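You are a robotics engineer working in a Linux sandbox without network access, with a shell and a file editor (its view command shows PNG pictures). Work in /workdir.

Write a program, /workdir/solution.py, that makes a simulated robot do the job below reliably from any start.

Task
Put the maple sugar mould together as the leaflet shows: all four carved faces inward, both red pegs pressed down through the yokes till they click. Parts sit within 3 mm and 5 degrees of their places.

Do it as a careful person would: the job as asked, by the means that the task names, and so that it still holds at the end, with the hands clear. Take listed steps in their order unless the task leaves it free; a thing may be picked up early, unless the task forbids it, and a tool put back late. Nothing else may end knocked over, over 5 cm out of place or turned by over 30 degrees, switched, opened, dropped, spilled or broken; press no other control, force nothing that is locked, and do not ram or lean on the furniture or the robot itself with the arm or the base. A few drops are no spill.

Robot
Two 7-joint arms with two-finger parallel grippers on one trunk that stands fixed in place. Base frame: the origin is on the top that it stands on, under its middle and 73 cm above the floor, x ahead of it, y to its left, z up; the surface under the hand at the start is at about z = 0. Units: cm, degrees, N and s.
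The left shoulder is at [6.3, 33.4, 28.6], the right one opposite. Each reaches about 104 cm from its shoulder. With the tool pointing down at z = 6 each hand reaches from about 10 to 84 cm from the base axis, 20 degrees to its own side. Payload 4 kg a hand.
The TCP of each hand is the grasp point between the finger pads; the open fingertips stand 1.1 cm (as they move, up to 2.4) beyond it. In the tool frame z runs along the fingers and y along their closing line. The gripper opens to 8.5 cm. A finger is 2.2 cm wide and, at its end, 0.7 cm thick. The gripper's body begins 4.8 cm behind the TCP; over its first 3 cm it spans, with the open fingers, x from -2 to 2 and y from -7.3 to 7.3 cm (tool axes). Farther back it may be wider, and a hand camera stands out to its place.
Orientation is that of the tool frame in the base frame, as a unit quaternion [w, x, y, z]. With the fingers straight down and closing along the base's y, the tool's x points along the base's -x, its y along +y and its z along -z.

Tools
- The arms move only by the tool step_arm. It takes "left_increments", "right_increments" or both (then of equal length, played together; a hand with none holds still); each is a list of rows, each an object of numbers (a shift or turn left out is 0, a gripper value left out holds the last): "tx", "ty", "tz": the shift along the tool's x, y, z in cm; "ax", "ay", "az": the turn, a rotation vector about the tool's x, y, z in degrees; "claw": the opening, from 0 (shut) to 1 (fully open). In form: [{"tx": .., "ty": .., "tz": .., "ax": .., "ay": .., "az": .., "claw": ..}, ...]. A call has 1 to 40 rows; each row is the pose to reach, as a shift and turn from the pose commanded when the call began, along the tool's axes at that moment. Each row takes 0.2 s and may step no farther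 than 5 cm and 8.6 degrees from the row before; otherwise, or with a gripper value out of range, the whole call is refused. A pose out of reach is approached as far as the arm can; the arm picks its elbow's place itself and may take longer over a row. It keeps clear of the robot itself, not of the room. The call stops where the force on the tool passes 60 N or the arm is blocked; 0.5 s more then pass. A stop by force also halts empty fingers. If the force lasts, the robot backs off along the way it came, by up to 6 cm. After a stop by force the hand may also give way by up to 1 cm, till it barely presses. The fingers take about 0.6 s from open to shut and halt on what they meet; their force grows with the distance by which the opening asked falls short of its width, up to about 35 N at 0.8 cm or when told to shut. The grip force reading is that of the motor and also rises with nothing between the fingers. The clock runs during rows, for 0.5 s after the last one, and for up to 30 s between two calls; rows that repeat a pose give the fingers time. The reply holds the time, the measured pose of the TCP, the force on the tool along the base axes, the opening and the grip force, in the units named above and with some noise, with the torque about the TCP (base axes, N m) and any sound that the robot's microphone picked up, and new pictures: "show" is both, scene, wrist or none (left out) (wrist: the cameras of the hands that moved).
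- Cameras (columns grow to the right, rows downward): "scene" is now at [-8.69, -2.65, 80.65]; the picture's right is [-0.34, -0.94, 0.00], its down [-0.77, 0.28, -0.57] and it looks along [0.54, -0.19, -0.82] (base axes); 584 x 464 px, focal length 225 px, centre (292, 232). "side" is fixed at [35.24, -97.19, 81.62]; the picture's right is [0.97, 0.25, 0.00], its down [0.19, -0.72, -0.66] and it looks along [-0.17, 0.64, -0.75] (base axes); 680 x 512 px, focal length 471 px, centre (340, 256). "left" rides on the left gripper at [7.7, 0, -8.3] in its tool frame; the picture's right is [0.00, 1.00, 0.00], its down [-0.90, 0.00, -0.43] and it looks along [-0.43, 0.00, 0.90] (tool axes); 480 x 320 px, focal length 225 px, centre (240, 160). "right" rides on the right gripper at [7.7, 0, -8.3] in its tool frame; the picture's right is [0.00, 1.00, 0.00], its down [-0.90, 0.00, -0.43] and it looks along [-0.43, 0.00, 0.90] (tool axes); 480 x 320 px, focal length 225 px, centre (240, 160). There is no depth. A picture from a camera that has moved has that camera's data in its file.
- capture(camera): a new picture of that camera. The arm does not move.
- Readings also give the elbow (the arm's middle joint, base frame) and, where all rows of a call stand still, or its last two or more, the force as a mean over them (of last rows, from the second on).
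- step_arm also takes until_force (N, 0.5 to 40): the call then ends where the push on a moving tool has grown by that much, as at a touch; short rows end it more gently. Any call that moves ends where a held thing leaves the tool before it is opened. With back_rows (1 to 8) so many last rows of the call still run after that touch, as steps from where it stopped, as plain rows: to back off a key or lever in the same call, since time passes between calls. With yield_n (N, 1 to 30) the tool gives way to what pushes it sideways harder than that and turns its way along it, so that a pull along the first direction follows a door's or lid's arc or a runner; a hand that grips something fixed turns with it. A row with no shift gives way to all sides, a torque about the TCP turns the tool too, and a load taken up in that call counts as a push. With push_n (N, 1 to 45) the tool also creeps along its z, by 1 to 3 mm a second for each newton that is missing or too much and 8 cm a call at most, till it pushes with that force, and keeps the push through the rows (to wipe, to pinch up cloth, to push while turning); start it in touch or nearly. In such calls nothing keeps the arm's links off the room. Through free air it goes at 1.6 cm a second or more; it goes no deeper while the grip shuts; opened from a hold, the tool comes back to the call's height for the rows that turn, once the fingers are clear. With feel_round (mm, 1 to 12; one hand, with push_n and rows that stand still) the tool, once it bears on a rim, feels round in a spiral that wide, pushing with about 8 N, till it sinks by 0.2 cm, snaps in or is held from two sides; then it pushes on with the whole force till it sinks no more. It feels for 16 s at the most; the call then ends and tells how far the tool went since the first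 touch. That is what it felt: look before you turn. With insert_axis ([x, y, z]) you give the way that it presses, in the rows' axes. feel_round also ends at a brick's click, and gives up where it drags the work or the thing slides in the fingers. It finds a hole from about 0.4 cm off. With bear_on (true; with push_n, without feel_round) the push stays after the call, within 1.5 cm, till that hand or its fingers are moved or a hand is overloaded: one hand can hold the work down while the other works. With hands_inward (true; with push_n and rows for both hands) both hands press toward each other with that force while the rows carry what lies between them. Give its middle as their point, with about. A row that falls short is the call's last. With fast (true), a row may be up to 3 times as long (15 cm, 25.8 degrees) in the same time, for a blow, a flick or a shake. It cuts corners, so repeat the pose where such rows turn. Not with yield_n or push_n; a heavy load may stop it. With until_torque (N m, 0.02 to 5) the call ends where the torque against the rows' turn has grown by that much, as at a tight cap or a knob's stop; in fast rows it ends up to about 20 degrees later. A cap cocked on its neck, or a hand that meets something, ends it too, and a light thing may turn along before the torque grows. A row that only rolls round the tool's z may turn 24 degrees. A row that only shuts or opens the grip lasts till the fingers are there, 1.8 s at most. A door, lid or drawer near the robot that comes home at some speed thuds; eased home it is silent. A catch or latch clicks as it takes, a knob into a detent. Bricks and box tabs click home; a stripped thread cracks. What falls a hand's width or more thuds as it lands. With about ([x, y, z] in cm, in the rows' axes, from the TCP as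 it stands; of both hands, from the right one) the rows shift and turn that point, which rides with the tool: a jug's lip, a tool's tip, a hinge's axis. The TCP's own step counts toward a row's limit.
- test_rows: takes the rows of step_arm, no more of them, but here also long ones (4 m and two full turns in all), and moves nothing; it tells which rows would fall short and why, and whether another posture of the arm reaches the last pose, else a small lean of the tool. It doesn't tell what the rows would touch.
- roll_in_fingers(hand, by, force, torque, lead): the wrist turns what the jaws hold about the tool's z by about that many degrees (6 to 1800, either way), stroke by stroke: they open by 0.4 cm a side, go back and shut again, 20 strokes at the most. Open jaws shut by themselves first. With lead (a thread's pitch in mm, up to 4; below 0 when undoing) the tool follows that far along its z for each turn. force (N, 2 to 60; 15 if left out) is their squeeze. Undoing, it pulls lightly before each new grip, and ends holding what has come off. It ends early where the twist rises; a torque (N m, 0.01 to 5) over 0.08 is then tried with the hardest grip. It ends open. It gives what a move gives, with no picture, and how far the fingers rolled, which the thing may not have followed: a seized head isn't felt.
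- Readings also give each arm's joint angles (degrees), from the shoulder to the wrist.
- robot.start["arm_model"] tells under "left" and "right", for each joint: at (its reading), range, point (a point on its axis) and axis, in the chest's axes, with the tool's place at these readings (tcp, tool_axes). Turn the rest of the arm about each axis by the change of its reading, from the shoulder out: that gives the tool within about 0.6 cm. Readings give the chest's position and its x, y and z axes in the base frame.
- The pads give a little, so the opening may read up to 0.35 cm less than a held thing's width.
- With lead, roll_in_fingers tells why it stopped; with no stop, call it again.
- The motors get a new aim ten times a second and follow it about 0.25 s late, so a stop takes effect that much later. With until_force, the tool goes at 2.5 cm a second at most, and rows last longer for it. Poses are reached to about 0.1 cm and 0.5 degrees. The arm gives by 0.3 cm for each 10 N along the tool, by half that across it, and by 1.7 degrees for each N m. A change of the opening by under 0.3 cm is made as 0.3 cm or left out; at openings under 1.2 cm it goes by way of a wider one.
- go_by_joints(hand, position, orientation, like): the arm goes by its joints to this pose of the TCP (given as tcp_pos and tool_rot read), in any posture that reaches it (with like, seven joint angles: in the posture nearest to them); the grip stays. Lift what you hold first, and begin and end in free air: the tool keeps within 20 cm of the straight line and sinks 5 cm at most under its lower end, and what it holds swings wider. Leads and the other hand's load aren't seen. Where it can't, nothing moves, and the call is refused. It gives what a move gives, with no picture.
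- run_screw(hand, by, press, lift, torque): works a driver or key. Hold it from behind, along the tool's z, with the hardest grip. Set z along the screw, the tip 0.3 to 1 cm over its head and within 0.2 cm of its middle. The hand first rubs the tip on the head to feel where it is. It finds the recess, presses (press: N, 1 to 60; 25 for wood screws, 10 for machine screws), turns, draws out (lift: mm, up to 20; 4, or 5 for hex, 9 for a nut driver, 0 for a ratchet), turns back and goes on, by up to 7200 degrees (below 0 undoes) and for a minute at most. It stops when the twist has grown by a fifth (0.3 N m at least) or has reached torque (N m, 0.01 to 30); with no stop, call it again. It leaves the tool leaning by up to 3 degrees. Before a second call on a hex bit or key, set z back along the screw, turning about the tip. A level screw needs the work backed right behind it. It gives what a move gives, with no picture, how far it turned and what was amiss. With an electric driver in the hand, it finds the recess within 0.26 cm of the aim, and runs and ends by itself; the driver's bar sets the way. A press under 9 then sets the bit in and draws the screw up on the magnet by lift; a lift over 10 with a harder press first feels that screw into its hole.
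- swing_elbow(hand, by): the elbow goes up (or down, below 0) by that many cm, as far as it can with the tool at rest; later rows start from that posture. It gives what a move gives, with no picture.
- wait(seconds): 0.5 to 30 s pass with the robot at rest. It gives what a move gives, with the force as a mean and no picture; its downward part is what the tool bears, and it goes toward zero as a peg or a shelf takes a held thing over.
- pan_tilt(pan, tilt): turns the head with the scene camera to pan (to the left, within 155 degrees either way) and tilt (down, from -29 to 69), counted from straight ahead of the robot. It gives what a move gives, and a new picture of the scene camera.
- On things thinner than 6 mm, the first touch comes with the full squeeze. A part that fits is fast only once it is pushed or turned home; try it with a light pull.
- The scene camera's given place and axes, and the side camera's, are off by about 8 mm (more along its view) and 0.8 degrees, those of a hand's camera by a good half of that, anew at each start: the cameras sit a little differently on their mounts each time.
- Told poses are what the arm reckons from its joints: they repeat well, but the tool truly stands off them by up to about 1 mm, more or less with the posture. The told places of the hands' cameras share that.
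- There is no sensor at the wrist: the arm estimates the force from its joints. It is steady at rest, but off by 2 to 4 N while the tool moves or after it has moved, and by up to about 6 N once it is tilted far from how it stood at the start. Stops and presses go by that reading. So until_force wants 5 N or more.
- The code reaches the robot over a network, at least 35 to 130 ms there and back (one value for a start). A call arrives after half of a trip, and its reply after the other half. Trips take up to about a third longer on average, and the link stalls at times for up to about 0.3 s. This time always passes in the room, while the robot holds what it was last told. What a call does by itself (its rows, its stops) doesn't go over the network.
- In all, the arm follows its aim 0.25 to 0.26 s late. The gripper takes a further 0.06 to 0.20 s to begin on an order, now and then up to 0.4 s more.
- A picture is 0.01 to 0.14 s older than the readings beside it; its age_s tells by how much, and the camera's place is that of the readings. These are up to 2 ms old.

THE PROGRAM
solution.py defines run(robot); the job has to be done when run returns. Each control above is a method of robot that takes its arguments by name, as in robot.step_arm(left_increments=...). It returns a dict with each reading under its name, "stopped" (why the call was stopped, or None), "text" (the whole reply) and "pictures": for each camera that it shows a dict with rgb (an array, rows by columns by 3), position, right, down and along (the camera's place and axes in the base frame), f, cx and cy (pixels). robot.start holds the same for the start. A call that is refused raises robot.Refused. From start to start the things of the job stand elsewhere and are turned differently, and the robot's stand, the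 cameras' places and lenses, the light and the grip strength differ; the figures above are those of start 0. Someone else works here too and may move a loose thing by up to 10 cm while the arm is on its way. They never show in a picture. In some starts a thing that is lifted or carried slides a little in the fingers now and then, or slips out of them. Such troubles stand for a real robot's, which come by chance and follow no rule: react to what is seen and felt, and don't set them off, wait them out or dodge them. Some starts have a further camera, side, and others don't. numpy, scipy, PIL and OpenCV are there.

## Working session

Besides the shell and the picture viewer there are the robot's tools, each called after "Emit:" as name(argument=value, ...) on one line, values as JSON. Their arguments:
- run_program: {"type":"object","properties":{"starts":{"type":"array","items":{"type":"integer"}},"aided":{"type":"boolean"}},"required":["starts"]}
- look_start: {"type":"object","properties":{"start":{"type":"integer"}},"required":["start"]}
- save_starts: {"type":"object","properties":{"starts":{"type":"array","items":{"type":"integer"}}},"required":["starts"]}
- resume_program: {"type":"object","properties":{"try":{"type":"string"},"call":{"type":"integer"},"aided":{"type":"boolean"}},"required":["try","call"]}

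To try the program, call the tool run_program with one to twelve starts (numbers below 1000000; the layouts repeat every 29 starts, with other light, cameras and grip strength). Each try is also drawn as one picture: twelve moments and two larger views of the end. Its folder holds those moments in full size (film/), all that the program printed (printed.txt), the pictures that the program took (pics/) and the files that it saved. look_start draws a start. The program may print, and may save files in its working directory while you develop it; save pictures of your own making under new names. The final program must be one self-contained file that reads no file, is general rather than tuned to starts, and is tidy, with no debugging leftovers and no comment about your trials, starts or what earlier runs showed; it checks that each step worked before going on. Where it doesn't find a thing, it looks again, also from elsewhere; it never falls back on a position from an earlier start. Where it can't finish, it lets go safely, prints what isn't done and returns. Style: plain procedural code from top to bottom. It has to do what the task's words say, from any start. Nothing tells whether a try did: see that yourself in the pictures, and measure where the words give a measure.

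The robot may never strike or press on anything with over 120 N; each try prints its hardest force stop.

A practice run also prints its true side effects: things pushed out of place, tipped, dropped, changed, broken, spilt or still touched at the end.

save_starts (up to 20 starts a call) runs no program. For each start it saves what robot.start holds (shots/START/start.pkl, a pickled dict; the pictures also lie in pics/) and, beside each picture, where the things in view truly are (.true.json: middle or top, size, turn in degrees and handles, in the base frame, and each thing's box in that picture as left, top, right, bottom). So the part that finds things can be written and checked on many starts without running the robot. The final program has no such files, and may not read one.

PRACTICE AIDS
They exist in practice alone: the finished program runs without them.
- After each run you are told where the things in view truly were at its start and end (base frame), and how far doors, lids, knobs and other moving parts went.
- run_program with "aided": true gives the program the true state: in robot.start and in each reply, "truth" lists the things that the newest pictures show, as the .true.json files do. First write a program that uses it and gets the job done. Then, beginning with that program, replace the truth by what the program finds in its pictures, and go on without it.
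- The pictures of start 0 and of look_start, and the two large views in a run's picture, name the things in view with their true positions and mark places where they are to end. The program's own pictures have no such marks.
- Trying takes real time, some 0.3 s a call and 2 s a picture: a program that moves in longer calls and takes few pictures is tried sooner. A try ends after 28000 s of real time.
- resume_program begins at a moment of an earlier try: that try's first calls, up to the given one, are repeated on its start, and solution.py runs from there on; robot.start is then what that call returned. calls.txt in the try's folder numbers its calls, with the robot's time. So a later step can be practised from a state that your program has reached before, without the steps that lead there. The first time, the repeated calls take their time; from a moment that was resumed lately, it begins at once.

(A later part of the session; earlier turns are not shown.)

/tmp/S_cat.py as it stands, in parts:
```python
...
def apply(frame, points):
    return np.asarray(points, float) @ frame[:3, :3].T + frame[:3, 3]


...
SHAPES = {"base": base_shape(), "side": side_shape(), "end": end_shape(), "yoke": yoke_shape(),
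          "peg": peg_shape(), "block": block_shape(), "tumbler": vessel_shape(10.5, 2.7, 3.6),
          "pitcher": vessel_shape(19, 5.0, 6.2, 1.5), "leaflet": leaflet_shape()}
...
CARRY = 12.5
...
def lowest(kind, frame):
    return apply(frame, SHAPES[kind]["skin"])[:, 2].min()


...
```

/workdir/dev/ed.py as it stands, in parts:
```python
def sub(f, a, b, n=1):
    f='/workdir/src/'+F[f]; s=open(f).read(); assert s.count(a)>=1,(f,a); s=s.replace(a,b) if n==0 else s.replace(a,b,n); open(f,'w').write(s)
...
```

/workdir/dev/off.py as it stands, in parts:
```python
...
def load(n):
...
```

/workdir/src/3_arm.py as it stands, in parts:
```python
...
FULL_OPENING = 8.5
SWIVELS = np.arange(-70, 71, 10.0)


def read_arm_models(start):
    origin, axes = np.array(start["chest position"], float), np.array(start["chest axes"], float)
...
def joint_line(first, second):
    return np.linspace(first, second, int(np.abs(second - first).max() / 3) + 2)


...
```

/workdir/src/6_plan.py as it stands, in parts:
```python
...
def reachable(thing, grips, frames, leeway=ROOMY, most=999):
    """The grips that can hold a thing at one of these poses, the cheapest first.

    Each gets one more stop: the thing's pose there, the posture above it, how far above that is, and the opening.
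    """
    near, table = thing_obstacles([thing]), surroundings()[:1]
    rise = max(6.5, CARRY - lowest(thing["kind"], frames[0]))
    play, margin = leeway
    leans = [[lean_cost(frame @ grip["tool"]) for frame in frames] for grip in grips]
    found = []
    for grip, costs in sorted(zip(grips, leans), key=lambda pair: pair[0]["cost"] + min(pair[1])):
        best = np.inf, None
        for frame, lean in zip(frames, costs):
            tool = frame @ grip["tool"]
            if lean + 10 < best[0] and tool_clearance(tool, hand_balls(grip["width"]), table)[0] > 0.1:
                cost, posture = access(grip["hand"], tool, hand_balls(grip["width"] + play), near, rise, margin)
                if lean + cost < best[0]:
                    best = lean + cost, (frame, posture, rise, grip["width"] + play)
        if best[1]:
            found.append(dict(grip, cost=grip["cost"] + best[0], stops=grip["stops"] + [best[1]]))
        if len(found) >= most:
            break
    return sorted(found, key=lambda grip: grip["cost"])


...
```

```bash
cd /workdir; cat src/4_vision.py
```

```text
# ---------------------------------------------------------------- pictures

def camera_pose(picture):
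    frame = pose(picture["position"])
    frame[:3, :3] = Rotation.from_matrix(np.c_[picture["right"], picture["down"], picture["along"]]).as_matrix()
    return frame


def eye(view):
    """The pose of a view's camera, with the corrections that the fits have found."""
    return view["told"] @ view["jitter"] @ STATE["askew"][view["hand"]]


def view_tool(view):
    return view["told"] @ view["jitter"] @ inverse(STATE["mount"][view["hand"]])


def project(view, points):
    """The pixels and the depths of points."""
    local = apply(inverse(eye(view)), points)
    depth = local[..., 2]
    return local[..., :2] / np.maximum(depth, 0.5)[..., None] * view["f"] + view["centre"], depth


def read_at(image, pixels):
    height, length = image.shape[:2]
    return image[np.clip(np.rint(pixels[..., 1]), 0, height - 1).astype(int),
                 np.clip(np.rint(pixels[..., 0]), 0, length - 1).astype(int)]


def robot_cover(view):
    """For each pixel, the depth from which the robot or the picture's border hides things."""
    height, length = view["image"].shape[:2]
    balls = []
    for hand in HANDS:
        tools, places, _ = forward(hand, joints(hand))
        balls += [np.r_[centre, 6.0] for centre in arm_balls(places)[0, :-2 if hand == view["hand"] else None]]
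        if hand != view["hand"]:
            own = hand_balls(width(hand))
            balls += list(np.c_[apply(tools[0], own[:, :3]), own[:, 3] + 0.5])
    for frame, half, radius in fixed_robot():
        spread = grid(*(np.linspace(-reach, reach, int(reach / 1.5) + 1) for reach in half))
        balls += [np.r_[centre, radius + 0.5] for centre in apply(frame, spread)]
    balls = np.array(balls)
    centres = apply(inverse(eye(view)), balls[:, :3])
    rays = (grid(np.arange(1.5, height, 4), np.arange(1.5, length, 4))[:, ::-1] - view["centre"]) / view["f"]
    rays = unit(np.c_[rays, np.ones(len(rays))])
    far = rays @ centres.T
    hits = (far > 0) & ((centres ** 2).sum(axis=1) - far ** 2 < balls[:, 3] ** 2)
    cover = np.where(hits, far * rays[:, 2:], 999).min(axis=1).astype(np.float32).reshape(-1, length // 4)
    cover = cv2.resize(cover, (length, height), interpolation=cv2.INTER_NEAREST)
    half, tip = view["opening"] / 2, fingertip(view["opening"])
    knuckle = np.interp(view["opening"], (0, 3.4, 8.5), (4.8, 5.6, 6.1))
    pad = np.r_[grid((-1.1, 1.1), (half, half + 0.8), [tip]), grid((-1.1, 1.1), (half, half + 1.5), (tip - 0.6, tip - 4))]
    link = np.r_[grid((-1.4, 1.4), (half + 0.4, half + 2.6), [tip - 4]), grid((-2, 2), (0, knuckle + 2), [-6.5])]
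    for part in (pad, link):
        for mirror in (1, -1):
            pixels = project(view, apply(view_tool(view), part * [1, mirror, 1]))[0]
            cv2.fillConvexPoly(cover, cv2.convexHull(np.rint(pixels).astype(np.int32)), 0)
    cover[[0, -1]], cover[:, [0, -1]] = 0, 0
    return cv2.erode(cover, np.ones((9, 9)))


def doubled_slopes(image):
    """The edges' strength and direction at each pixel, as a complex number of twice the gradient's angle."""
    slope = cv2.Sobel(image, -1, 1, 0, scale=0.125) + 1j * cv2.Sobel(image, -1, 0, 1, scale=0.125)
    return (slope ** 2).sum(axis=2)


def edge_field(image):
    """The doubled slopes as two layers, scaled so that each distinct edge counts about alike."""
    doubled = doubled_slopes(image)
    doubled = doubled / (cv2.dilate(np.abs(doubled).astype(np.float32), np.ones((3, 3))) + 30)
    return np.dstack([doubled.real, doubled.imag]).astype(np.float32)


def colours_of(view):
    """How surely each pixel shows something more colourful than the grey table, and how surely something red."""
    smooth = cv2.GaussianBlur(view["image"], (0, 0), 0.8)
    hue = np.log(smooth + 8)
    hue -= hue.mean(axis=2, keepdims=True)
    pixels, depth = project(view, grid(np.arange(0, 45, 0.7), np.arange(-60, 45, 0.7), [0]))
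    table = read_at(hue, pixels[read_at(view["cover"], pixels) > depth])
    table = table[np.argsort(np.linalg.norm(table, axis=1))[:len(table) * 2 // 3]]
    grey = np.median(table, axis=0) if len(table) else 0
    tint = (np.linalg.norm(hue - grey, axis=2) - 0.04) / 0.07
    red = np.minimum(*(((smooth / np.exp(grey)) @ mix - 8) / 16 for mix in ([1, -3, 2], [1, -1, 0])))
    return np.clip(tint, 0, 1), np.clip(red, 0, 1)


def make_view(hand, picture):
    image = cv2.GaussianBlur(picture["rgb"].astype(np.float32), (0, 0), 0.5)
    view = {"hand": hand, "told": camera_pose(picture), "jitter": np.eye(4), "image": image, "f": picture["f"],
            "centre": np.array([picture["cx"], picture["cy"]]) - 0.5, "opening": width(hand)}
    view["cover"] = robot_cover(view)
    view["tint"], view["red"] = colours_of(view)
    return view


def look(hand):
    return make_view(hand, call("capture", camera=hand)["pictures"][hand])


def pose_in(view, thing):
    """Where a thing was when a picture was taken."""
    if not thing["hand"]:
        return thing["pose"]
    own = view if thing["hand"] == view["hand"] else view.get("partner")
    return (view_tool(own) if own else tool_pose(thing["hand"])) @ thing["held"]


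def is_in_sight(view, points, things):
    """Tells which points neither the robot nor any of these things hides."""
    pixels, depth = project(view, points)
    seen = (depth > 2) & (read_at(view["cover"], pixels) > depth)
    origin = eye(view)[:3, 3]
    for thing in things:
        if not seen.any():
            break
        form, back = SHAPES[thing["kind"]], inverse(pose_in(view, thing))
        local, start = apply(back, points), apply(back, origin)
        miss = np.linalg.norm(np.cross([0, 0, form["size"][2] / 2] - start, unit(local - start)), axis=1)
        near = seen & (miss < np.linalg.norm(form["size"]) / 2)
        seen[near] = ~is_hidden(local[near], start, form["solids"])
    return seen


def outline(view, kind, frame):
    """A shape's edge points, with the flanks of its round parts as this view has them."""
    form = SHAPES[kind]
    if not form["cones"]:
        return form["edges"]
    start, flanks = apply(inverse(frame), eye(view)[:3, 3]), []
    for low, high, low_radius, high_radius in form["cones"]:
        radius = low_radius + (high_radius - low_radius) * (start[2] - low) / (high - low)
        if radius < 0.95 * np.hypot(*start[:2]):
            for angle in np.arctan2(start[1], start[0]) + np.arccos(radius / np.hypot(*start[:2])) * np.array([1, -1]):
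                out = np.array([np.cos(angle), np.sin(angle), 0])
                flanks.append((out * low_radius + [0, 0, low], out * high_radius + [0, 0, high]))
    if not flanks:
        return form["edges"]
    points, ways, numbers = along_edges(flanks, form["size"][0] / 10)
    return [np.concatenate(pair) for pair in zip(form["edges"], (points, ways, -1 - numbers))]


def edge_normals(view, points, ways):
    """The pixels of edge points, and the edges' normals in the picture."""
    pixels = project(view, points)[0]
    across = unit(project(view, points + 0.01 * ways)[0] - pixels)[..., ::-1] * [-1, 1]
    return pixels, across


def clear_edges(view, thing):
    """A thing's edge points that the view shows with no other edge close beside them."""
    frame = pose_in(view, thing)
    points, ways, numbers = outline(view, thing["kind"], frame)
    others = [other for other in STATE["things"] if other is not thing and other["kind"] != "pitcher"]
    seen = is_in_sight(view, apply(frame, points), [thing] + others)
    points, ways, numbers = points[seen], ways[seen], numbers[seen]
    pixels, across = edge_normals(view, apply(frame, points), ways @ frame[:3, :3].T)
    first, second = cKDTree(pixels).query_pairs(5, output_type="ndarray").T
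    apart = np.abs(((pixels[first] - pixels[second]) * across[first]).sum(axis=1))
    crowded = (np.abs((across[first] * across[second]).sum(axis=1)) > 0.95) & (apart > 0.3) & (apart < 2.5)
    trust = np.ones(len(points))
    trust[np.r_[first[crowded], second[crowded]]] = 0.1
    return points, ways, trust


def measure_edges(view, pixels, across, reach):
    """How far the picture's edges lie from the expected ones, in pixels, and how distinct they are."""
    steps = np.arange(-reach - 1, reach + 1.01, 0.5)
    spots = pixels[:, None] + steps[:, None] * across[:, None]
    along = (across[:, ::-1] * [-1, 1])[:, None]
    profile = sum(cv2.remap(view["image"], (spots + shift * along).astype(np.float32), None, cv2.INTER_CUBIC)
                  for shift in (-1, 0, 1)) / 3
    slope = np.linalg.norm(profile[:, 2:] - profile[:, :-2], axis=2)
    peaks = (slope[:, 1:-1] >= slope[:, 2:]) & (slope[:, 1:-1] >= slope[:, :-2])
    merit = peaks * np.minimum(slope[:, 1:-1], 40) * np.exp(-(steps[2:-2] / reach) ** 2)
    best, rows = merit.argmax(axis=1), np.arange(len(pixels))
    before, peak, after = (slope[rows, best + k] for k in range(3))
    offset = steps[best + 2] + np.clip(0.25 * (before - after) / np.minimum(before - 2 * peak + after, -1e-6), -0.5, 0.5)
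    return offset, (merit.max(axis=1) > 0) * np.clip((peak - 5) / 20, 0, 1)


# ---------------------------------------------------------------- fitting shapes to pictures

# How far a thing may be off in shift and turn when a fit begins.
STANDING, NUDGED = (2, 2, 0.005, 0.02, 0.02, 15), (0.3, 0.3, 0.005, 0.02, 0.02, 2)
SETTLED = (0.06, 0.06, 0.005, 0.02, 0.02, 0.6)
SEATED, ANYHOW = (0.05, 0.05, 0.01, 0.1, 0.1, 0.25), (0.7, 0.7, 0.7, 7, 7, 7)
FIRM, WATCHED = (0.04, 0.04, 0.04, 0.1, 0.2, 0.2), (0.1, 0.04, 0.1, 0.1, 0.6, 0.2)
SLID = (1, 0.04, 1, 0.1, 10, 0.2)
JITTER = np.array([0.04, 0.04, 0.04, 0.05, 0.05, 0.05])
ASKEW = np.array([0.3, 0.3, 0.7, 0.4, 0.4, 0.4])


def fit(views, movers, reaches=(4, 3, 2, 1.5, 1.5), calibrate=False):
    """Moves things, and the cameras a little, till their edges lie on those of the pictures.

    movers holds pairs of a thing and how far it may be off in shift and turn: along the base's axes for a thing
    that stands, along the tool's for a held one. Each thing gets its "match", the share of its edges that were met,
    and the "count" of edge points in sight.
    """
    keys = ["held" if thing["hand"] else "pose" for thing, _ in movers]
    starts = [thing[key] for (thing, _), key in zip(movers, keys)]
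    pivots = [np.eye(4) if key == "held" else pose(start[:3, 3]) for start, key in zip(starts, keys)]
    spread = np.concatenate([np.tile(ASKEW * (1 if calibrate else 1e-4), 2), np.tile(JITTER, len(views))]
                            + [sigma for _, sigma in movers])
    values = np.concatenate([twist(STATE["askew"][hand]) for hand in HANDS] + [twist(view["jitter"]) for view in views]
                            + [np.zeros(6 * len(movers))])
    expected = np.r_[values[:12] * (not calibrate), np.zeros(len(values) - 12)]
    first_mover = 2 + len(views)
    for index, reach in enumerate(reaches):
        if index % 3 == 0:
            edges = [[clear_edges(view, thing) for thing, _ in movers] for view in views]
        matrix, pull = np.diag(spread ** -2.0), (expected - values) / spread ** 2
        tally = np.zeros((len(movers), 2))
        for (v, view), (m, (thing, _)) in itertools.product(enumerate(views), enumerate(movers)):
            points, ways, trust = edges[v][m]
            if len(points) < 8:
                continue
            frame, camera = pose_in(view, thing), eye(view)
            points = apply(frame, points)
            pixels, across = edge_normals(view, points, ways @ frame[:3, :3].T)
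            offset, strength = measure_edges(view, pixels, across, reach)
            weight = trust * strength / (1 + (4 * offset / reach) ** 2)
            tally[m] += (trust * np.minimum(2 * strength, 1))[np.abs(offset) < 0.8].sum(), trust.sum()
            local = apply(inverse(camera), points)
            slope = np.c_[across, -(across * local[:, :2]).sum(axis=1) / local[:, 2]] * view["f"] / local[:, 2:]
            by_camera = -np.c_[slope, np.radians(np.cross(local, slope))]
            pivot = inverse(camera) @ frame @ inverse(thing[keys[m]]) @ pivots[m]
            slope = slope @ pivot[:3, :3]
            by_thing = np.c_[slope, np.radians(np.cross(apply(inverse(pivot), local), slope))]
            jacobian = np.c_[by_camera, by_camera * (thing["hand"] != view["hand"]), by_thing]
            slots = (6 * np.array([HANDS.index(view["hand"]), 2 + v, first_mover + m])[:, None] + np.arange(6)).ravel()
            matrix[np.ix_(slots, slots)] += jacobian.T @ (jacobian * weight[:, None])
            pull[slots] += jacobian.T @ (weight * offset)
        values = values + np.linalg.solve(matrix, pull)
        changes = [pose(row[:3], row[3:]) for row in values.reshape(-1, 6)]
        if calibrate:
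            STATE["askew"] = dict(zip(HANDS, changes))
        for view, change in zip(views, changes[2:]):
            view["jitter"] = change
        for m, (thing, _) in enumerate(movers):
            thing[keys[m]] = pivots[m] @ changes[first_mover + m] @ inverse(pivots[m]) @ starts[m]
            thing["match"], thing["count"] = tally[m, 0] / (tally[m, 1] + 5), tally[m, 1]


# ---------------------------------------------------------------- finding things

CELL = 0.25
TABLE, BACK_ROW = (-10, 64, -80, 68), (26, 72, -72, 80)


def plane_evidence(views, height, area):
    """Edges and colour on a level plane, as the mean of the views that show each spot of an area."""
    x, y = np.meshgrid(np.arange(*area[:2], CELL), np.arange(*area[2:], CELL))
    spots = np.dstack([x, y, np.full(x.shape, height)]).astype(np.float32)
    total, count = np.zeros(spots.shape, np.float32), np.full(x.shape + (1,), 0.3 + len(views) / 20, np.float32)
    for view in views:
        pixels, depth = project(view, spots)
        seen = (read_at(view["cover"], pixels) > np.maximum(depth, 0))[..., None]
        smooth = cv2.GaussianBlur(view["image"], (0, 0), 0.4 * CELL * view["f"] / max(eye(view)[2, 3] - height, 8))
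        flat = cv2.remap(smooth, pixels.astype(np.float32), None, cv2.INTER_LINEAR)
        total += seen * np.dstack([edge_field(flat), read_at(view["tint"], pixels)])
        count += seen
    return total / count


def likely_poses(views, kind, area, blur=0.2, tipped=None):
    """Poses of an upright or tipped shape on the table at which its level edges meet those of the views, best first."""
    form, rest = SHAPES[kind], resting(kind, tipped) if tipped else np.eye(4)
    points, ways, _ = form["edges"]
    hidden = sum(is_hidden(points, above, form["solids"]) for above in apply(inverse(rest), 15 * around(6) + [0, 0, 45]))
    points, ways = apply(rest, points), ways @ rest[:3, :3].T
    level = (np.abs(ways[:, 2]) < 0.1) & (hidden <= (3 if kind == "leaflet" else 1))
    points, ways = points[level], ways[level]
    reach = np.hypot(points[:, 0], points[:, 1]).max()
    yaws = np.arange(0, 360, np.degrees((0.2 + blur) / min(reach, 12)))
    if not tipped:
        yaws = [0] if form["cones"] else yaws[np.abs(yaws - 270) < (25 if kind == "leaflet" else 90)]
    heights = np.round(points[:, 2] * 2.5)
    layers = [heights == height for height in np.unique(heights) if (heights == height).mean() > 0.1]
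    planes = [cv2.GaussianBlur(plane_evidence(views, points[layer, 2].mean(), area), (0, 0), blur / CELL)
              for layer in layers]
    length, breadth = planes[0].shape[:2]
    size = [fft.next_fast_len(side + int(reach / CELL)) for side in (length, breadth)]
    spectra = [fft.fft2(plane[..., 0] + 1j * plane[..., 1], size) for plane in planes]
    best, best_yaw = -1.0, 0.0
    for yaw in yaws:
        turn, product = pose(turn=(0, 0, yaw)), 0
        for layer, spectrum in zip(layers, spectra):
            cells, template = np.rint(apply(turn, points[layer]) / CELL).astype(int), np.zeros(size, np.complex64)
            np.add.at(template, (cells[:, 1], cells[:, 0]), -(apply(turn, ways[layer]) @ [1, 1j, 0]) ** 2)
            product = product + spectrum * fft.fft2(template).conj()
        score = fft.ifft2(product).real[:length, :breadth] / len(points)
        best, best_yaw = np.maximum(best, score), np.where(score > best, yaw, best_yaw)
    if kind not in ("pitcher", "leaflet"):
        best += planes[-1][..., 2] * 0.03 / (0.1 + blur)
    rows, columns = np.nonzero(best >= cv2.dilate(best, np.ones((5, 5))))
    order = np.argsort(-best[rows, columns])[:200]
    return [pose((area[0] + CELL * column, area[2] + CELL * row, 0), (0, 0, best_yaw[row, column])) @ rest
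            for row, column in zip(rows[order], columns[order])]


def new_thing(kind, frame):
    """A thing stands at its pose, or is held by a hand; once it sits in the mould, it has a place."""
    return {"kind": kind, "pose": frame, "hand": None, "held": None, "match": 0.0, "count": 0, "place": None,
            "faced": kind not in CARVED, "clicked": False, "watched": False, "misses": 0}


def is_taken(kind, frame, things):
    """Tells whether a shape at this pose would stand in one of these things."""
    skin = apply(frame, SHAPES[kind]["skin"])
    return any(is_inside(apply(inverse(thing["pose"]), skin), SHAPES[thing["kind"]]["solids"], -0.15).mean() > 0.1
               for thing in things if not thing["hand"])


def best_of(things, wanted):
    """The best fits that leave room for each other."""
    found = []
    for thing in sorted(things, key=lambda thing: -thing["match"] * thing["count"] / (thing["count"] + 60)):
        if not is_taken(thing["kind"], thing["pose"], found):
            found.append(thing)
    return found[:wanted]


# Half turns about a part's middle that leave its outline nearly the same.
LOOKALIKES = {"side": [(0, 0, 180), (180, 0, 0), (0, 180, 0)], "end": [(180, 0, 0)], "yoke": [(180, 0, 0)]}


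def fitted(views, kind, frame, loose, reaches=(4, 3, 2, 1.5, 1.5)):
    """A new thing, fitted from a guess of its pose and from the poses that look like it."""
    middle = pose((0, 0, SHAPES[kind]["size"][2] / 2))
    turns = [(0, 0, 0)] + LOOKALIKES.get(kind, [])
    things = [new_thing(kind, frame @ middle @ pose(turn=turn) @ inverse(middle)) for turn in turns]
    for thing in things:
        fit([dict(view) for view in views], [(thing, loose)], reaches)
    return max(things, key=lambda thing: thing["match"])


def search(views, kind, area=TABLE, wanted=1, loose=STANDING, tipped=None):
    """Fits for further things of a kind that rest on an area of the table, the best first; the poor ones too."""
    tried = []
    for frame in likely_poses(views, kind, area, tipped=tipped):
        good = [thing for thing in tried if thing["match"] > 0.65]
        if len(good) >= wanted or len(tried) >= wanted + 4:
            break
        if not is_taken(kind, frame, STATE["things"] + good):
            tried.append(fitted(views, kind, frame, loose))
    return best_of(tried, wanted)


def area_round(frame, reach):
    return frame[0, 3] - reach, frame[0, 3] + reach, frame[1, 3] - reach, frame[1, 3] + reach


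def nearest_twin(frame, wanted):
    """Of a pose and the same turned end for end, the one that lies more like the wanted one."""
    return frame @ pose(turn=(0, 0, 180 * (frame[:3, 0] @ wanted[:3, 0] < 0)))


def calibrate(views):
    """Finds the base in each picture by itself, and from that how the cameras sit on their mounts."""
    for frame in likely_poses(views, "base", TABLE, 0.6)[:3]:
        base, useful = new_thing("base", frame), []
        for view in views:
            if len(clear_edges(view, base)[0]) > 200:
                own, = search([view], "base", area_round(frame, 15), loose=(2, 2, 1, 0.5, 0.5, 15))
                change = frame @ inverse(nearest_twin(own["pose"], frame))
                if own["match"] > 0.6 and gap(frame, nearest_twin(own["pose"], frame))[0] < 3.5:
                    useful.append(dict(view, jitter=inverse(view["told"]) @ change @ view["told"]))
        if len(useful) >= 2:
            fit(useful, [(base, STANDING)], (3, 3, 3, 2, 2, 1.5), calibrate=True)
            if base["match"] > 0.6:
                return base
            STATE["askew"] = {hand: np.eye(4) for hand in HANDS}
    return None


FLIPS = Rotation.create_group("O").as_matrix()


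def crisp_edges(image):
    """Like edge_field, but without the soft borders of shadows."""
    doubled = doubled_slopes(image)
    size = np.sqrt(np.abs(doubled)).astype(np.float32)
    ridge = np.maximum(size - 1.2 * cv2.GaussianBlur(size, (0, 0), 2.5), 0)
    doubled = doubled / (size ** 2 + 1e-6) * ridge / (cv2.dilate(ridge, np.ones((3, 3))) + 2)
    return np.dstack([doubled.real, doubled.imag])


def strange_marks(view):
    """The edges in a view that the known things don't explain, and how surely each pixel shows the bare table."""
    hidden, drawn = np.zeros((2, *view["cover"].shape), np.uint8)
    for thing in STATE["things"]:
        frame = pose_in(view, thing)
        for part, half, radius in SHAPES[thing["kind"]]["bulk"]:
            pixels, depth = project(view, apply(frame @ part, grid(*[(-1, 1)] * 3) * (half + [radius, radius, 0])))
            if depth.max() > 10:
                cv2.fillConvexPoly(hidden, cv2.convexHull(np.rint(pixels[depth > 2]).astype(np.int32)), 1)
        for pixel in np.rint(project(view, apply(frame, clear_edges(view, thing)[0]))[0]).astype(int):
            cv2.circle(drawn, pixel, 2, 1, -1)
    marks = np.dstack([crisp_edges(view["image"]) * (drawn == 0)[..., None], np.where(hidden, 0, 1 - view["tint"]) - 0.1])
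    return (marks * (view["cover"] > 998)[..., None]).astype(np.float32)


def pose_merits(views, maps, kind, turns, middles, supports):
    """How well a shape meets the strange marks of the views and rests on something, for many turns and places."""
    form = SHAPES[kind]
    points, ways, _ = (column[::len(column) // 40].astype(np.float32) for column in form["edges"])
    turns, middles = turns.transpose(0, 2, 1).astype(np.float32), middles[:, None].astype(np.float32)
    edges, ways = (points - np.float32([0, 0, form["size"][2] / 2])) @ turns + middles, ways @ turns
    inner = 0.85 * edges + 0.15 * middles
    merit = 0
    for view, marks in zip(views, maps):
        camera = eye(view).astype(np.float32)
        local, core = ((spots - camera[:3, 3]) @ camera[:3, :3] for spots in (edges, inner))
        flat, core = (spots[..., :2] / np.maximum(spots[..., 2:], 1) for spots in (local, core))
        along = ways @ camera[:3, :3]
        along = (along[..., :2] - flat * along[..., 2:]).view(np.complex64)[..., 0]
        seen, bare = (cv2.remap(marks, (spots * view["f"] + view["centre"]).astype(np.float32), None, cv2.INTER_LINEAR)
                      for spots in (flat, core))
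        along = along ** 2 / (np.abs(along) ** 2 + 0.02)
        merit = merit - (0.3 * bare[..., 2] + seen[..., 0] * along.real + seen[..., 1] * along.imag).mean(axis=1)
    room = distance_to(supports, edges)
    return merit / len(views) - np.maximum(-room - 0.7, 0).mean(axis=1) - 0.03 * np.maximum(room.min(axis=1) - 0.4, 0)


def search_tumbled(views, kind, point):
    """Fits for a part that lies anyhow near a point: many random poses climb, and the poorer ones drop out."""
    views = sorted((view for view in views if is_in_sight(view, point[None], [])[0]),
                   key=lambda view: np.linalg.norm(eye(view)[:3, 3] - point))[:12]
    marks, size = [strange_marks(view) for view in views], SHAPES[kind]["size"]
    supports = [each for each in thing_obstacles() if distance_to([each], point) < 25] + surroundings()[:1]
    spots = point * [1, 1, 0] + grid(np.arange(-17, 17, 0.7), np.arange(-17, 17, 0.7), np.arange(0.7, 13, 0.7))
    bare = sum(read_at(each[..., 2], project(view, spots)[0]) for view, each in zip(views, marks)) / max(len(views), 1)
    room = distance_to(supports, spots)
    weights = np.maximum(0.02 - bare, 0) * (room > 0.3) * np.exp(-room / 3)
    if len(views) < 3 or not weights.any():
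        return []
    random = STATE["random"]
    middles, turns = random.choice(spots, 12000, p=weights / weights.sum()), Rotation.random(12000, random).as_matrix()
    for blur, count in ((0.8, 4000), (0.6, 1500), (0.4, 600), (0.25, 250), (0.15, 100)):
        sigmas = [blur * view["f"] / np.linalg.norm(eye(view)[:3, 3] - point) for view in views]
        maps = [cv2.GaussianBlur(each, (0, 0), sigma) * np.float32([sigma, sigma, 1])
                for each, sigma in zip(marks, sigmas)]
        merits = pose_merits(views, maps, kind, turns, middles, supports)
        kept = np.argsort(-merits)[:count]
        turns, middles, merits = turns[kept], middles[kept], merits[kept]
        for _ in range(30):
            steps = random.normal(size=(count, 6)) * (random.random((count, 6)) < 0.5) * blur
            steps[:, :3] *= np.where(random.random((count, 1)) < 0.2, 1.5 / blur, 1)
            new_turns = turns @ Rotation.from_rotvec(steps[:, 3:] * 1.6 / size.max()).as_matrix()
            new_middles = middles + (turns @ steps[:, :3, None])[..., 0]
            flipped = random.random(count) < 0.2
            new_turns[flipped] = new_turns[flipped] @ random.choice(FLIPS, flipped.sum())
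            tried = pose_merits(views, maps, kind, new_turns, new_middles, supports)
            better = tried > merits
            turns[better], middles[better], merits[better] = new_turns[better], new_middles[better], tried[better]
    frames = []
    for index in np.argsort(-merits):
        frame = pose(middles[index], Rotation.from_matrix(turns[index]).as_rotvec(degrees=True))
        frame = frame @ pose((0, 0, -size[2] / 2))
        if all(farthest(kind, nearest_twin(frame, other), other) > 0.8 for other in frames):
            frames.append(frame)
    return [fitted(views, kind, frame, ANYHOW, (6, 5, 4, 3, 2, 1.5)) for frame in frames[:8]]


def red_heads(views):
    """Points at which many views show something small and red, the surest first."""
    spots = np.moveaxis(np.mgrid[TABLE[0]:TABLE[1]:0.6, TABLE[2]:TABLE[3]:0.6, 1:14:0.6], 0, 3).astype(np.float32)
    total, count = 0, 1.5
    for view in views:
        pixels, depth = project(view, spots)
        seen = read_at(view["cover"], pixels) > np.maximum(depth, 0)
        total, count = total + seen * read_at(view["red"], pixels), count + seen
    share = ndimage.gaussian_filter(total / count, 0.8)
    score = share - 3 * ndimage.uniform_filter(share, (11, 11, 1))
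    heads = []
    for cell in np.argwhere((score > 0.08) & (score == ndimage.maximum_filter(score, 5))):
        near = tuple(slice(max(0, index - 2), index + 3) for index in cell)
        middle = np.average(spots[near].reshape(-1, 3), axis=0, weights=share[near].ravel() ** 4)
        heads.append((score[tuple(cell)], middle))
    return [middle for _, middle in sorted(heads, key=lambda head: -head[0])]


def peg_pose(head, way):
    """The pose of a peg whose shaft points that way from the middle of its head; its y is level."""
    yaw, lean = np.degrees([np.arctan2(-way[1], -way[0]), np.arccos(np.clip(-way[2], -1, 1))])
    return pose(head, (0, 0, yaw)) @ pose(turn=(0, lean, 0)) @ pose((0, 0, -HEAD))


def fallen_peg(views, head):
    """The peg that has this head, going by where a thin stripe leads away from it."""
    ways = np.concatenate([around(72) * np.cos(rise) + [0, 0, np.sin(rise)] for rise in np.radians(range(-85, 90, 5))])
    ways = ways[head[2] + HEAD * ways[:, 2] > -0.3]
    points, ways = head + ways[:, None] * np.arange(2, 8.1, 1.0)[:, None], ways[:, None]
    score = 0
    for view in views:
        beside = 0.7 * unit(np.cross(ways, points - eye(view)[:3, 3]))
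        middle, left, right = (read_at(view["image"], project(view, points + k * beside)[0]) for k in (0, 1, -1))
        stripe = np.sqrt(np.clip(((middle - left) * (middle - right)).sum(axis=2), 0, 1600))
        pixels, depth = project(view, points)
        score = score + (stripe * read_at(view["tint"], pixels) * (read_at(view["cover"], pixels) > depth)).sum(axis=1)
    peg, = best_of([fitted(views, "peg", peg_pose(head, way), ANYHOW) for way in ways[np.argsort(-score)[:4], 0]], 1)
    peg["pose"] = peg_pose(apply(peg["pose"], (0, 0, HEAD)), -peg["pose"][:3, 2])
    return peg


CARVED = {"side": ([(-2.55, 3.4), (0, 3.4), (2.55, 3.4)], [(-3.8, 3.6), (-1.28, 3.6), (1.28, 3.6), (3.8, 3.6)]),
          "end": ([(-1, 4.1), (0, 3), (1, 4.1)], [(-2.5, 4.1), (-2, 2.2), (2, 2.2), (2.5, 4.1)])}


def carving_votes(views, thing):
    """Votes for the thing's -y face and its +y face: above 0 where dark carving shows, below where plain wood does."""
    dark, plain = CARVED[thing["kind"]]
    votes = []
    for sign in (-1, 1):
        face = np.insert(dark + plain, 1, sign * SHAPES[thing["kind"]]["size"][1] / 2, axis=1)
        total, weights = 0.0, 0.02
        for view in views:
            points = apply(pose_in(view, thing), face)
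            facing = sign * pose_in(view, thing)[:3, 1] @ unit(eye(view)[:3, 3] - points[1])
            if facing > 0.15 and is_in_sight(view, points, STATE["things"]).all():
                red = np.log(read_at(view["image"], project(view, points)[0])[:, 0] + 5)
                total += facing ** 2 * (red[3:].mean() - red[:3].mean() - 0.22)
                weights += facing ** 2
        votes.append(total / weights)
    return votes
```

```bash
cd /workdir; cat dev/devtail.py dev/build.sh dev/ed.py dev/i.py /tmp/q4.py; cat dev/drops.py
```

```text
# ---- dev only
import pickle, time, copy
np.set_printoptions(precision=3, suppress=True, linewidth=200)
LOG, CALLS = [], [0]
def note(*a):
    LOG.append(f"[{CALLS[0]} {STATE['reading']['time']:.0f}s] " + " ".join(f"{x:.3f}" if isinstance(x, float) else str(x).replace("np.float64", "") for x in a))
    open("log.txt", "a").write(LOG[-1] + "\n")
_call, _look, _run = call, look, run
def snapshot():
    return copy.deepcopy({k: v for k, v in STATE.items() if k not in ("robot", "reading")})
def call(control, **k):
    pickle.dump(snapshot(), STATES); STATES.flush()
    try:
        r = _call(control, **k)
    except STATE["robot"].Refused as e:
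        CALLS[0] += 1; note("REFUSED", control, str(e)[:150], *([joints(k["hand"]), np.array(k["like"])] if "like" in k else [])); raise
    CALLS[0] += 1
    if control == "capture":
        pickle.dump((CALLS[0], k["camera"], r["pictures"][k["camera"]], {a: b for a, b in STATE["reading"].items() if a not in ("pictures", "truth")} | {"truth": r.get("truth")}, snapshot()), PICS); PICS.flush()
    else:
        if r["stopped"]: note("STOP", control, r["stopped"][:120])
        for line in r["text"].split("\n"):
            if "sound" in line or "heard" in line or "out of reach" in line: note("SOUND", line[:160])
    return r
def run(robot):
    global PICS, STATES
    PICS, STATES = open("pics.pkl", "wb"), open("states.pkl", "wb")
    t0 = time.process_time()
    _run(robot)
    note("cpu", time.process_time() - t0)
STOP_AFTER = 12
#!/bin/bash
cd /workdir; cat src/*.py dev/devtail.py "$@" > solution.py; python3 -c "import solution"
def sub(f, a, b, n=1):
    f='/workdir/src/'+F[f]; s=open(f).read(); assert s.count(a)>=1,(f,a); s=s.replace(a,b) if n==0 else s.replace(a,b,n); open(f,'w').write(s)
def between(f, a, b, new):
    f='/workdir/src/'+F[f]; s=open(f).read(); i=s.index(a); j=s.index(b,i) if b else len(s); open(f,'w').write(s[:i]+new+s[j:])
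F={1:'1_head.py',2:'2_shapes.py',3:'3_arm.py',4:'4_vision.py',5:'5_look.py',6:'6_plan.py',7:'7_work.py'}
import sys;sys.path.insert(0,'dev')
from off import *
def fake(n):
    st=pickle.load(open(f'shots/{n}/start.pkl','rb'))
    class R: start=st
    S.move=lambda *a,**k:True
    S.get_ready(R); S.STATE['things']=[S.new_thing(t['kind'],t['pose']) for t in truth(n)]
    for t in S.STATE['things']: t['match']=.9*(t['kind']!='pitcher')
    S.STATE['breadth']=S.known_breadth()
def solve():
    out=[]
    for _ in range(16):
        kinds=[k for k in S.PLACES if S.free_places(k) and S.loose_ones(k)]
        if not kinds: break
        kind=kinds[0]; p=S.plan_move(kind,S.loose_ones(kind),S.ROOMY)
        if not p:
            out.append(kind+'-NONE'); t=S.loose_ones(kind)[0]; t['place']=S.free_places(kind)[0]; t['pose']=S.base_pose()@t['place']; continue
        t,g,pl=p; tilt=[round(np.degrees(np.arccos(np.clip(-(s[0]@g['tool'])[2,2],-1,1)))) for s in g['stops']]
        out.append(f"{kind[0]}{g['hand'][0].upper()}{g['cost']:.0f}"+(f"/{tilt[0]},{tilt[1]}" if max(tilt) else '')+('*' if pl is None else ''))
        t['pose']=g['stops'][-1][0]; t['place']=pl
    return out
if __name__=='__main__':
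  for n in map(int,sys.argv[1:]):
    fake(n);t0=time.time(); out=solve()
    print(n,np.round(S.STATE['breadth']),' '.join(out),f'{time.time()-t0:.0f}s',flush=True)
import sys,re,os; os.environ['V']='1'; sys.path.insert(0,'/workdir/dev')
from see import *
R='/workdir/runs/'+sys.argv[1]
P=stream(R+'/pics.pkl'); ST=stream(R+'/states.pkl'); pc={p[0]:p for p in P}
for c in map(int,sys.argv[2:]):
    a,b=pc[c-1],pc[c]
    restore(a[4],a[3]); v0=S.make_view(a[1],a[2]); restore(b[4],b[3]); v1=dict(S.make_view(b[1],b[2]),partner=v0)
    th=S.held_parts()[0]; t=time.time(); S.follow_base([v0,v1]); S.find_slide([v0,v1],th); print(time.time()-t)
    S.fit_mould([v0,v1],[(th,S.WATCHED)]); print(th['match'])


# ---- dev only: lets parts fall on purpose, to practise the recovery
STOP_AFTER = 16
FATE, DROPPED = {}, []
_move, _gbj, _pick, _law = move, go_by_joints, pick, look_at_work
def pick(thing, grip):
    if "rng" not in FATE: FATE["rng"] = np.random.default_rng(int(abs(STATE["robot"].start["left_tcp_pos"][0]) * 1000) + SALT)
    r = FATE["rng"]; FATE["how"] = None
    if r.random() < CHANCE[thing["kind"]] and DROPPED.count(thing["kind"]) < 1:
        FATE.update(how=r.choice(["lift", "travel", "above"], p=WHERE), z=(thing["pose"] @ grip["tool"])[2, 3] + r.uniform(4, 12), share=r.random() ** 0.6, n=r.integers(1, 4))
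    return _pick(thing, grip)
def drop(hand):
    r = FATE["rng"]; part = held_parts()[0]; DROPPED.append(part["kind"]); how = FATE["how"]; FATE["how"] = None
    tilt = dict(ax=float(np.clip(r.normal(0, 3), -2.9, 2.9)), ay=float(np.clip(r.normal(0, 3), -2.9, 2.9)))
    if how == "above": tilt = {k: v * 0.3 for k, v in tilt.items()}
    step(hand, [tilt, {k: 2 * v for k, v in tilt.items()}])
    note("DROP left the tool", how, part["kind"], tool_pose(hand)[:3, 3])
    step(hand, [{"claw": min(1, (width(hand) + 1.5) / 8.5)}] * 5); step(hand, [{"claw": 0}] * 3)
def move(hand, *targets, **k):
    if FATE.get("how") == "lift" and is_holding(hand) and targets[-1][2, 3] > FATE["z"]:
        _move(hand, raised(targets[-1], FATE["z"] - targets[-1][2, 3]), **k); drop(hand); return False
    return _move(hand, *targets, **k)
def go_by_joints(hand, posture, splits=2):
    if FATE.get("how") == "travel" and is_holding(hand) and splits == 2:
        _gbj(hand, joints(hand) + FATE["share"] * (posture - joints(hand)), 1); drop(hand); return False
    return _gbj(hand, posture, splits)
def look_at_work(thing, *a, **k):
    if FATE.get("how") == "above":
        FATE["n"] -= 1
        if FATE["n"] == 0: drop(thing["hand"])
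    return _law(thing, *a, **k)
_ns = next_step
def next_step():
    global STOP_AFTER
    if STATE["reading"]["time"] > 3300: STOP_AFTER = -1; print("TIME CAP"); return False
    return _ns()
SALT, CHANCE, WHERE = 3, dict(side=0.25, end=0.35, yoke=0.35, peg=0.45), [0.2, 0.45, 0.35]
```

```bash
cd /workdir/dev; cp -r ../src /tmp/src_ctx10; python3 - <<'E'
from ed import *
sub(6,'''    rise = max(6.5, CARRY - lowest(thing["kind"], frames[0]))
''','''    heights = apply(frames[0], SHAPES[thing["kind"]]["skin"])[:, 2]
    rise = max(6.5, CARRY - heights.min(), heights.max() - 2 if heights.max() > 15 else 0)
''')
sub(3,'''    return np.linspace(first, second, int(np.abs(second - first).max() / 3) + 2)
''','''    return np.linspace(first, second, int(np.abs(second - first) @ LEVERS / 2.5) + 2)
''')
sub(3,'''SWIVELS = np.arange(-70, 71, 10.0)
''','''SWIVELS = np.arange(-70, 71, 10.0)
# About how far a degree of each joint moves the hand or its load.
LEVERS = np.array([1.0, 1.2, 0.7, 0.9, 0.5, 0.55, 0.2])
''')
E
cd ..; sed -n 1,60p dev/see.py; cat dev/off.py | head -40; ls runs | tail -15
```

```text
# see.py run_dir call... [-s scale] [-c cols] [-n no overlay] : pictures of a try with the program's belief after the picture
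import sys,pickle,numpy as np,cv2
sys.path.insert(0,'/workdir/dev')
from off import *
def stream(f):
    out=[]
    with open(f,'rb') as h:
        while True:
            try: out.append(pickle.load(h))
            except Exception: return out
def restore(state,reading):
    S.STATE.clear();S.STATE.update(state);S.STATE['reading']=reading
if __name__=='__main__':
    a=sys.argv[1:]; sc=1.3; cols=2; over=True
    if '-s' in a: i=a.index('-s'); sc=float(a[i+1]); del a[i:i+2]
    if '-c' in a: i=a.index('-c'); cols=int(a[i+1]); del a[i:i+2]
    if '-n' in a: a.remove('-n'); over=False
    P=stream(a[0]+'/pics.pkl'); ST=stream(a[0]+'/states.pkl')
    if len(a)==1: print([(p[0],p[1][0]) for p in P]); sys.exit()
    ims=[]
    for c in map(int,a[1:]):
        n,hand,pic,reading,state=min(P,key=lambda p:abs(p[0]-c))
        after=ST[n] if n<len(ST) else state
        restore(after,reading)
        v=S.make_view(hand,pic)
        if '-z' in sys.argv: pass
        im=draw(v,[t for t in S.STATE['things'] if t['kind'] not in('leaflet',)] if over else [],sc=sc,cover=False).copy()
        cv2.putText(im,f'{n} {hand}',(4,16),0,.55,(0,255,255),1); ims.append(im)
    sheet(ims,min(cols,len(ims)),'/tmp/a.png')
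import pickle,numpy as np,sys,glob,json,cv2,time,types
np.set_printoptions(precision=3,suppress=True,linewidth=170)
S=types.ModuleType('S')
import os
src=''.join(open(f).read() for f in sorted(glob.glob('/workdir/src/*.py')))
open('/tmp/S_cat.py','w').write(src);cv2.setNumThreads(1)
S.note=lambda *a:print(*a) if os.environ.get("V") else None
exec(compile(src,'/tmp/S_cat.py','exec'),S.__dict__)
KIND={'mould base':'base','mould side':'side','mould end':'end','notched yoke':'yoke','locking peg':'peg','peg block':'block','plastic tumbler':'tumbler','water pitcher':'pitcher','leaflet':'leaflet'}
def truth(n):
    out={}
    for f in glob.glob(f'/workdir/shots/{n%29}/pics/*.true.json'):
        for t in json.load(open(f))['things']:
            if t['name'] in KIND: out[(t['name'],tuple(t['centre']))]=t
    return [thing_of(t) for t in out.values()]
def thing_of(t):
    k=KIND[t['name']]
    return dict(kind=k,hand=None,held=None,pose=S.pose((*t['centre'][:2],t['foot_top_z'][0]),(0,0,t['yaw']+(90 if k=='yoke' else 0)))@S.pose((2.45*(k=='pitcher'),0,0)))
def load(n):
    V,st=pickle.load(open(glob.glob(f'/workdir/runs/00[5-9]_start{n}/survey.pkl')[0],'rb'))
    S.STATE.clear();S.STATE.update(things=[],wall=58.,askew={h:np.eye(4) for h in S.HANDS},mount={})
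    S.read_arm_models(st)
    for h in S.HANDS:
        t=np.mean([S.twist(S.inverse(v['tool'])@S.camera_pose(v['pic'])) for v in V if v['hand']==h],0); S.STATE['mount'][h]=S.pose(t[:3],t[3:])
    views=[]
    for v in V:
        S.STATE['reading']={**{h+'_joint angles':v['joints'][h] for h in S.HANDS},**{h+'_width':v['width'] for h in S.HANDS}}
        views.append(S.make_view(v['hand'],v['pic']))
    return views
def draw(view,things,sc=2,cover=True):
    im=np.clip(view['image'],0,255).astype(np.uint8)[:,:,::-1].copy()
    if cover: im[view['cover']<900]=im[view['cover']<900]*.6+np.array([100,0,0])
    im=cv2.resize(im,None,fx=sc,fy=sc,interpolation=cv2.INTER_CUBIC)
    for t in things:
        p,w,tr=S.clear_edges(view,t)
        if len(p)==0: continue
        u=S.project(view,S.apply(S.pose_in(view,t),p))[0]
        for a,b in zip(u,tr):
            x,y=((a+.5)*sc-.5).round().astype(int); 
            if sc>3: cv2.circle(im,(int(x),int(y)),1,(0,255,0) if b>.5 else (255,255,0),-1)
023_start6
023_start64
023_start93
024_start200
024_start201
024_start202
024_start203
024_start204
024_start205
024_start206
024_start207
024_start208
024_start209
024_start210
024_start211
```

```bash
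cd /workdir/dev; python3 - <<'E'
from ed import *
sub(6,'''heights.max() - 2 if heights.max() > 15 else 0)''','''np.ptp(heights) - 2)''')
E
cd ..; export OMP_NUM_THREADS=1; python3 /tmp/q4.py 024_start202 501 512; grep -n "^\[\(4[89][0-9]\|5[0-3][0-9]\) " runs/024_start202/log.txt | cut -c1-220
```

```text
held [ 0.062 -0.038 -0.009  0.027  0.993  0.207] 0.24222313454337954 0.24222313454337954 576.9 229
8.437507629394531
0.2522010448450739
held [ 0.447 -0.012 -0.433  0.014  4.548  0.029] 0.2856921724641639 0.22059288960171436 513.0 229
7.991154193878174
0.22913695989629196
142:[482 1760s] carving side [-0.182  0.978] 2
143:[482 1760s] plan side left 122.676 [ -0.849   0.      6.071   0.    150.      0.   ] mould [18.359 18.588  1.387 -0.176 -0.152 93.293]
144:[487 1780s] refit side [ 0.    -0.017 -0.015  0.478  0.002 -0.004] 0.894 245.400
145:[487 1780s] around [('side', (0.9), 247)]
146:[489 1784s] refit side [ 0.    -0.028 -0.015 -0.216  0.003 -0.   ] 0.904 257.900
147:[491 1787s] refit side [ 0.    -0.01  -0.023  0.058 -0.004 -0.001] 0.698 203.400
148:[492 1789s] picked [ 0.019 -0.017 -0.063 -0.127 -0.087 -0.021] 1.480
149:[497 1806s] watch 11 117.758
150:[501 1816s] held [ 0.062 -0.038 -0.009  0.027  0.993  0.207] 0.242 0.242 576.900 229
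151:[501 1816s] mould [((0.85), 628), ((0.88), 671), ((0.25), 588)] [ 0.002 -0.025 -0.019  0.029  0.276  0.225]
152:[501 1816s] FAILED
153:[504 1823s] seated? side [ 0.073 -0.023  0.002 -0.05   0.06   0.124] 0.857 0.856 651.800
154:[504 1823s] plan side left 87.361 [ -0.79    0.025   6.01   -0.304 149.811  -0.041] mould [18.365 18.552  1.38  -0.188 -0.157 93.258]
155:[508 1833s] watch 12 117.618
156:[512 1840s] held [ 0.447 -0.012 -0.433  0.014  4.548  0.029] 0.286 0.221 513.000 229
157:[512 1840s] mould [((0.84), 627), ((0.86), 665), ((0.23), 588)] [-0.001 -0.018 -0.018  0.022  0.241  0.184]
158:[512 1840s] FAILED
159:[515 1848s] seated? side [ 0.064 -0.023  0.013 -0.028  0.095  0.142] 0.858 0.857 652.600
160:[515 1848s] plan side left 35.487 [ -0.793   0.018   6.009  -0.248 149.846  -0.035] stage [ 32. -18.   0.   0.   0.  30.]
161:[518 1865s] watch 15 109.527
162:[519 1865s] around [('tumbler', (0.85), 70), ('tumbler', (0.82), 79), ('yoke', (0.88), 260)]
163:[519 1865s] held [-2.23   0.032  1.142 -0.014 11.141  0.127] 0.310 0.148 141.600 229
164:[521 1906s] STOP step_arm stopped in row 13 (left hand): the force on the tool changed by as much as was asked; the commanded pose now lies on the
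165:[521 1906s] put down 0.175
166:[525 1911s] refit side [ 0.026  0.009  0.    -0.    -0.    -0.035] 0.776 229.100
167:[525 1911s] FAILED
```

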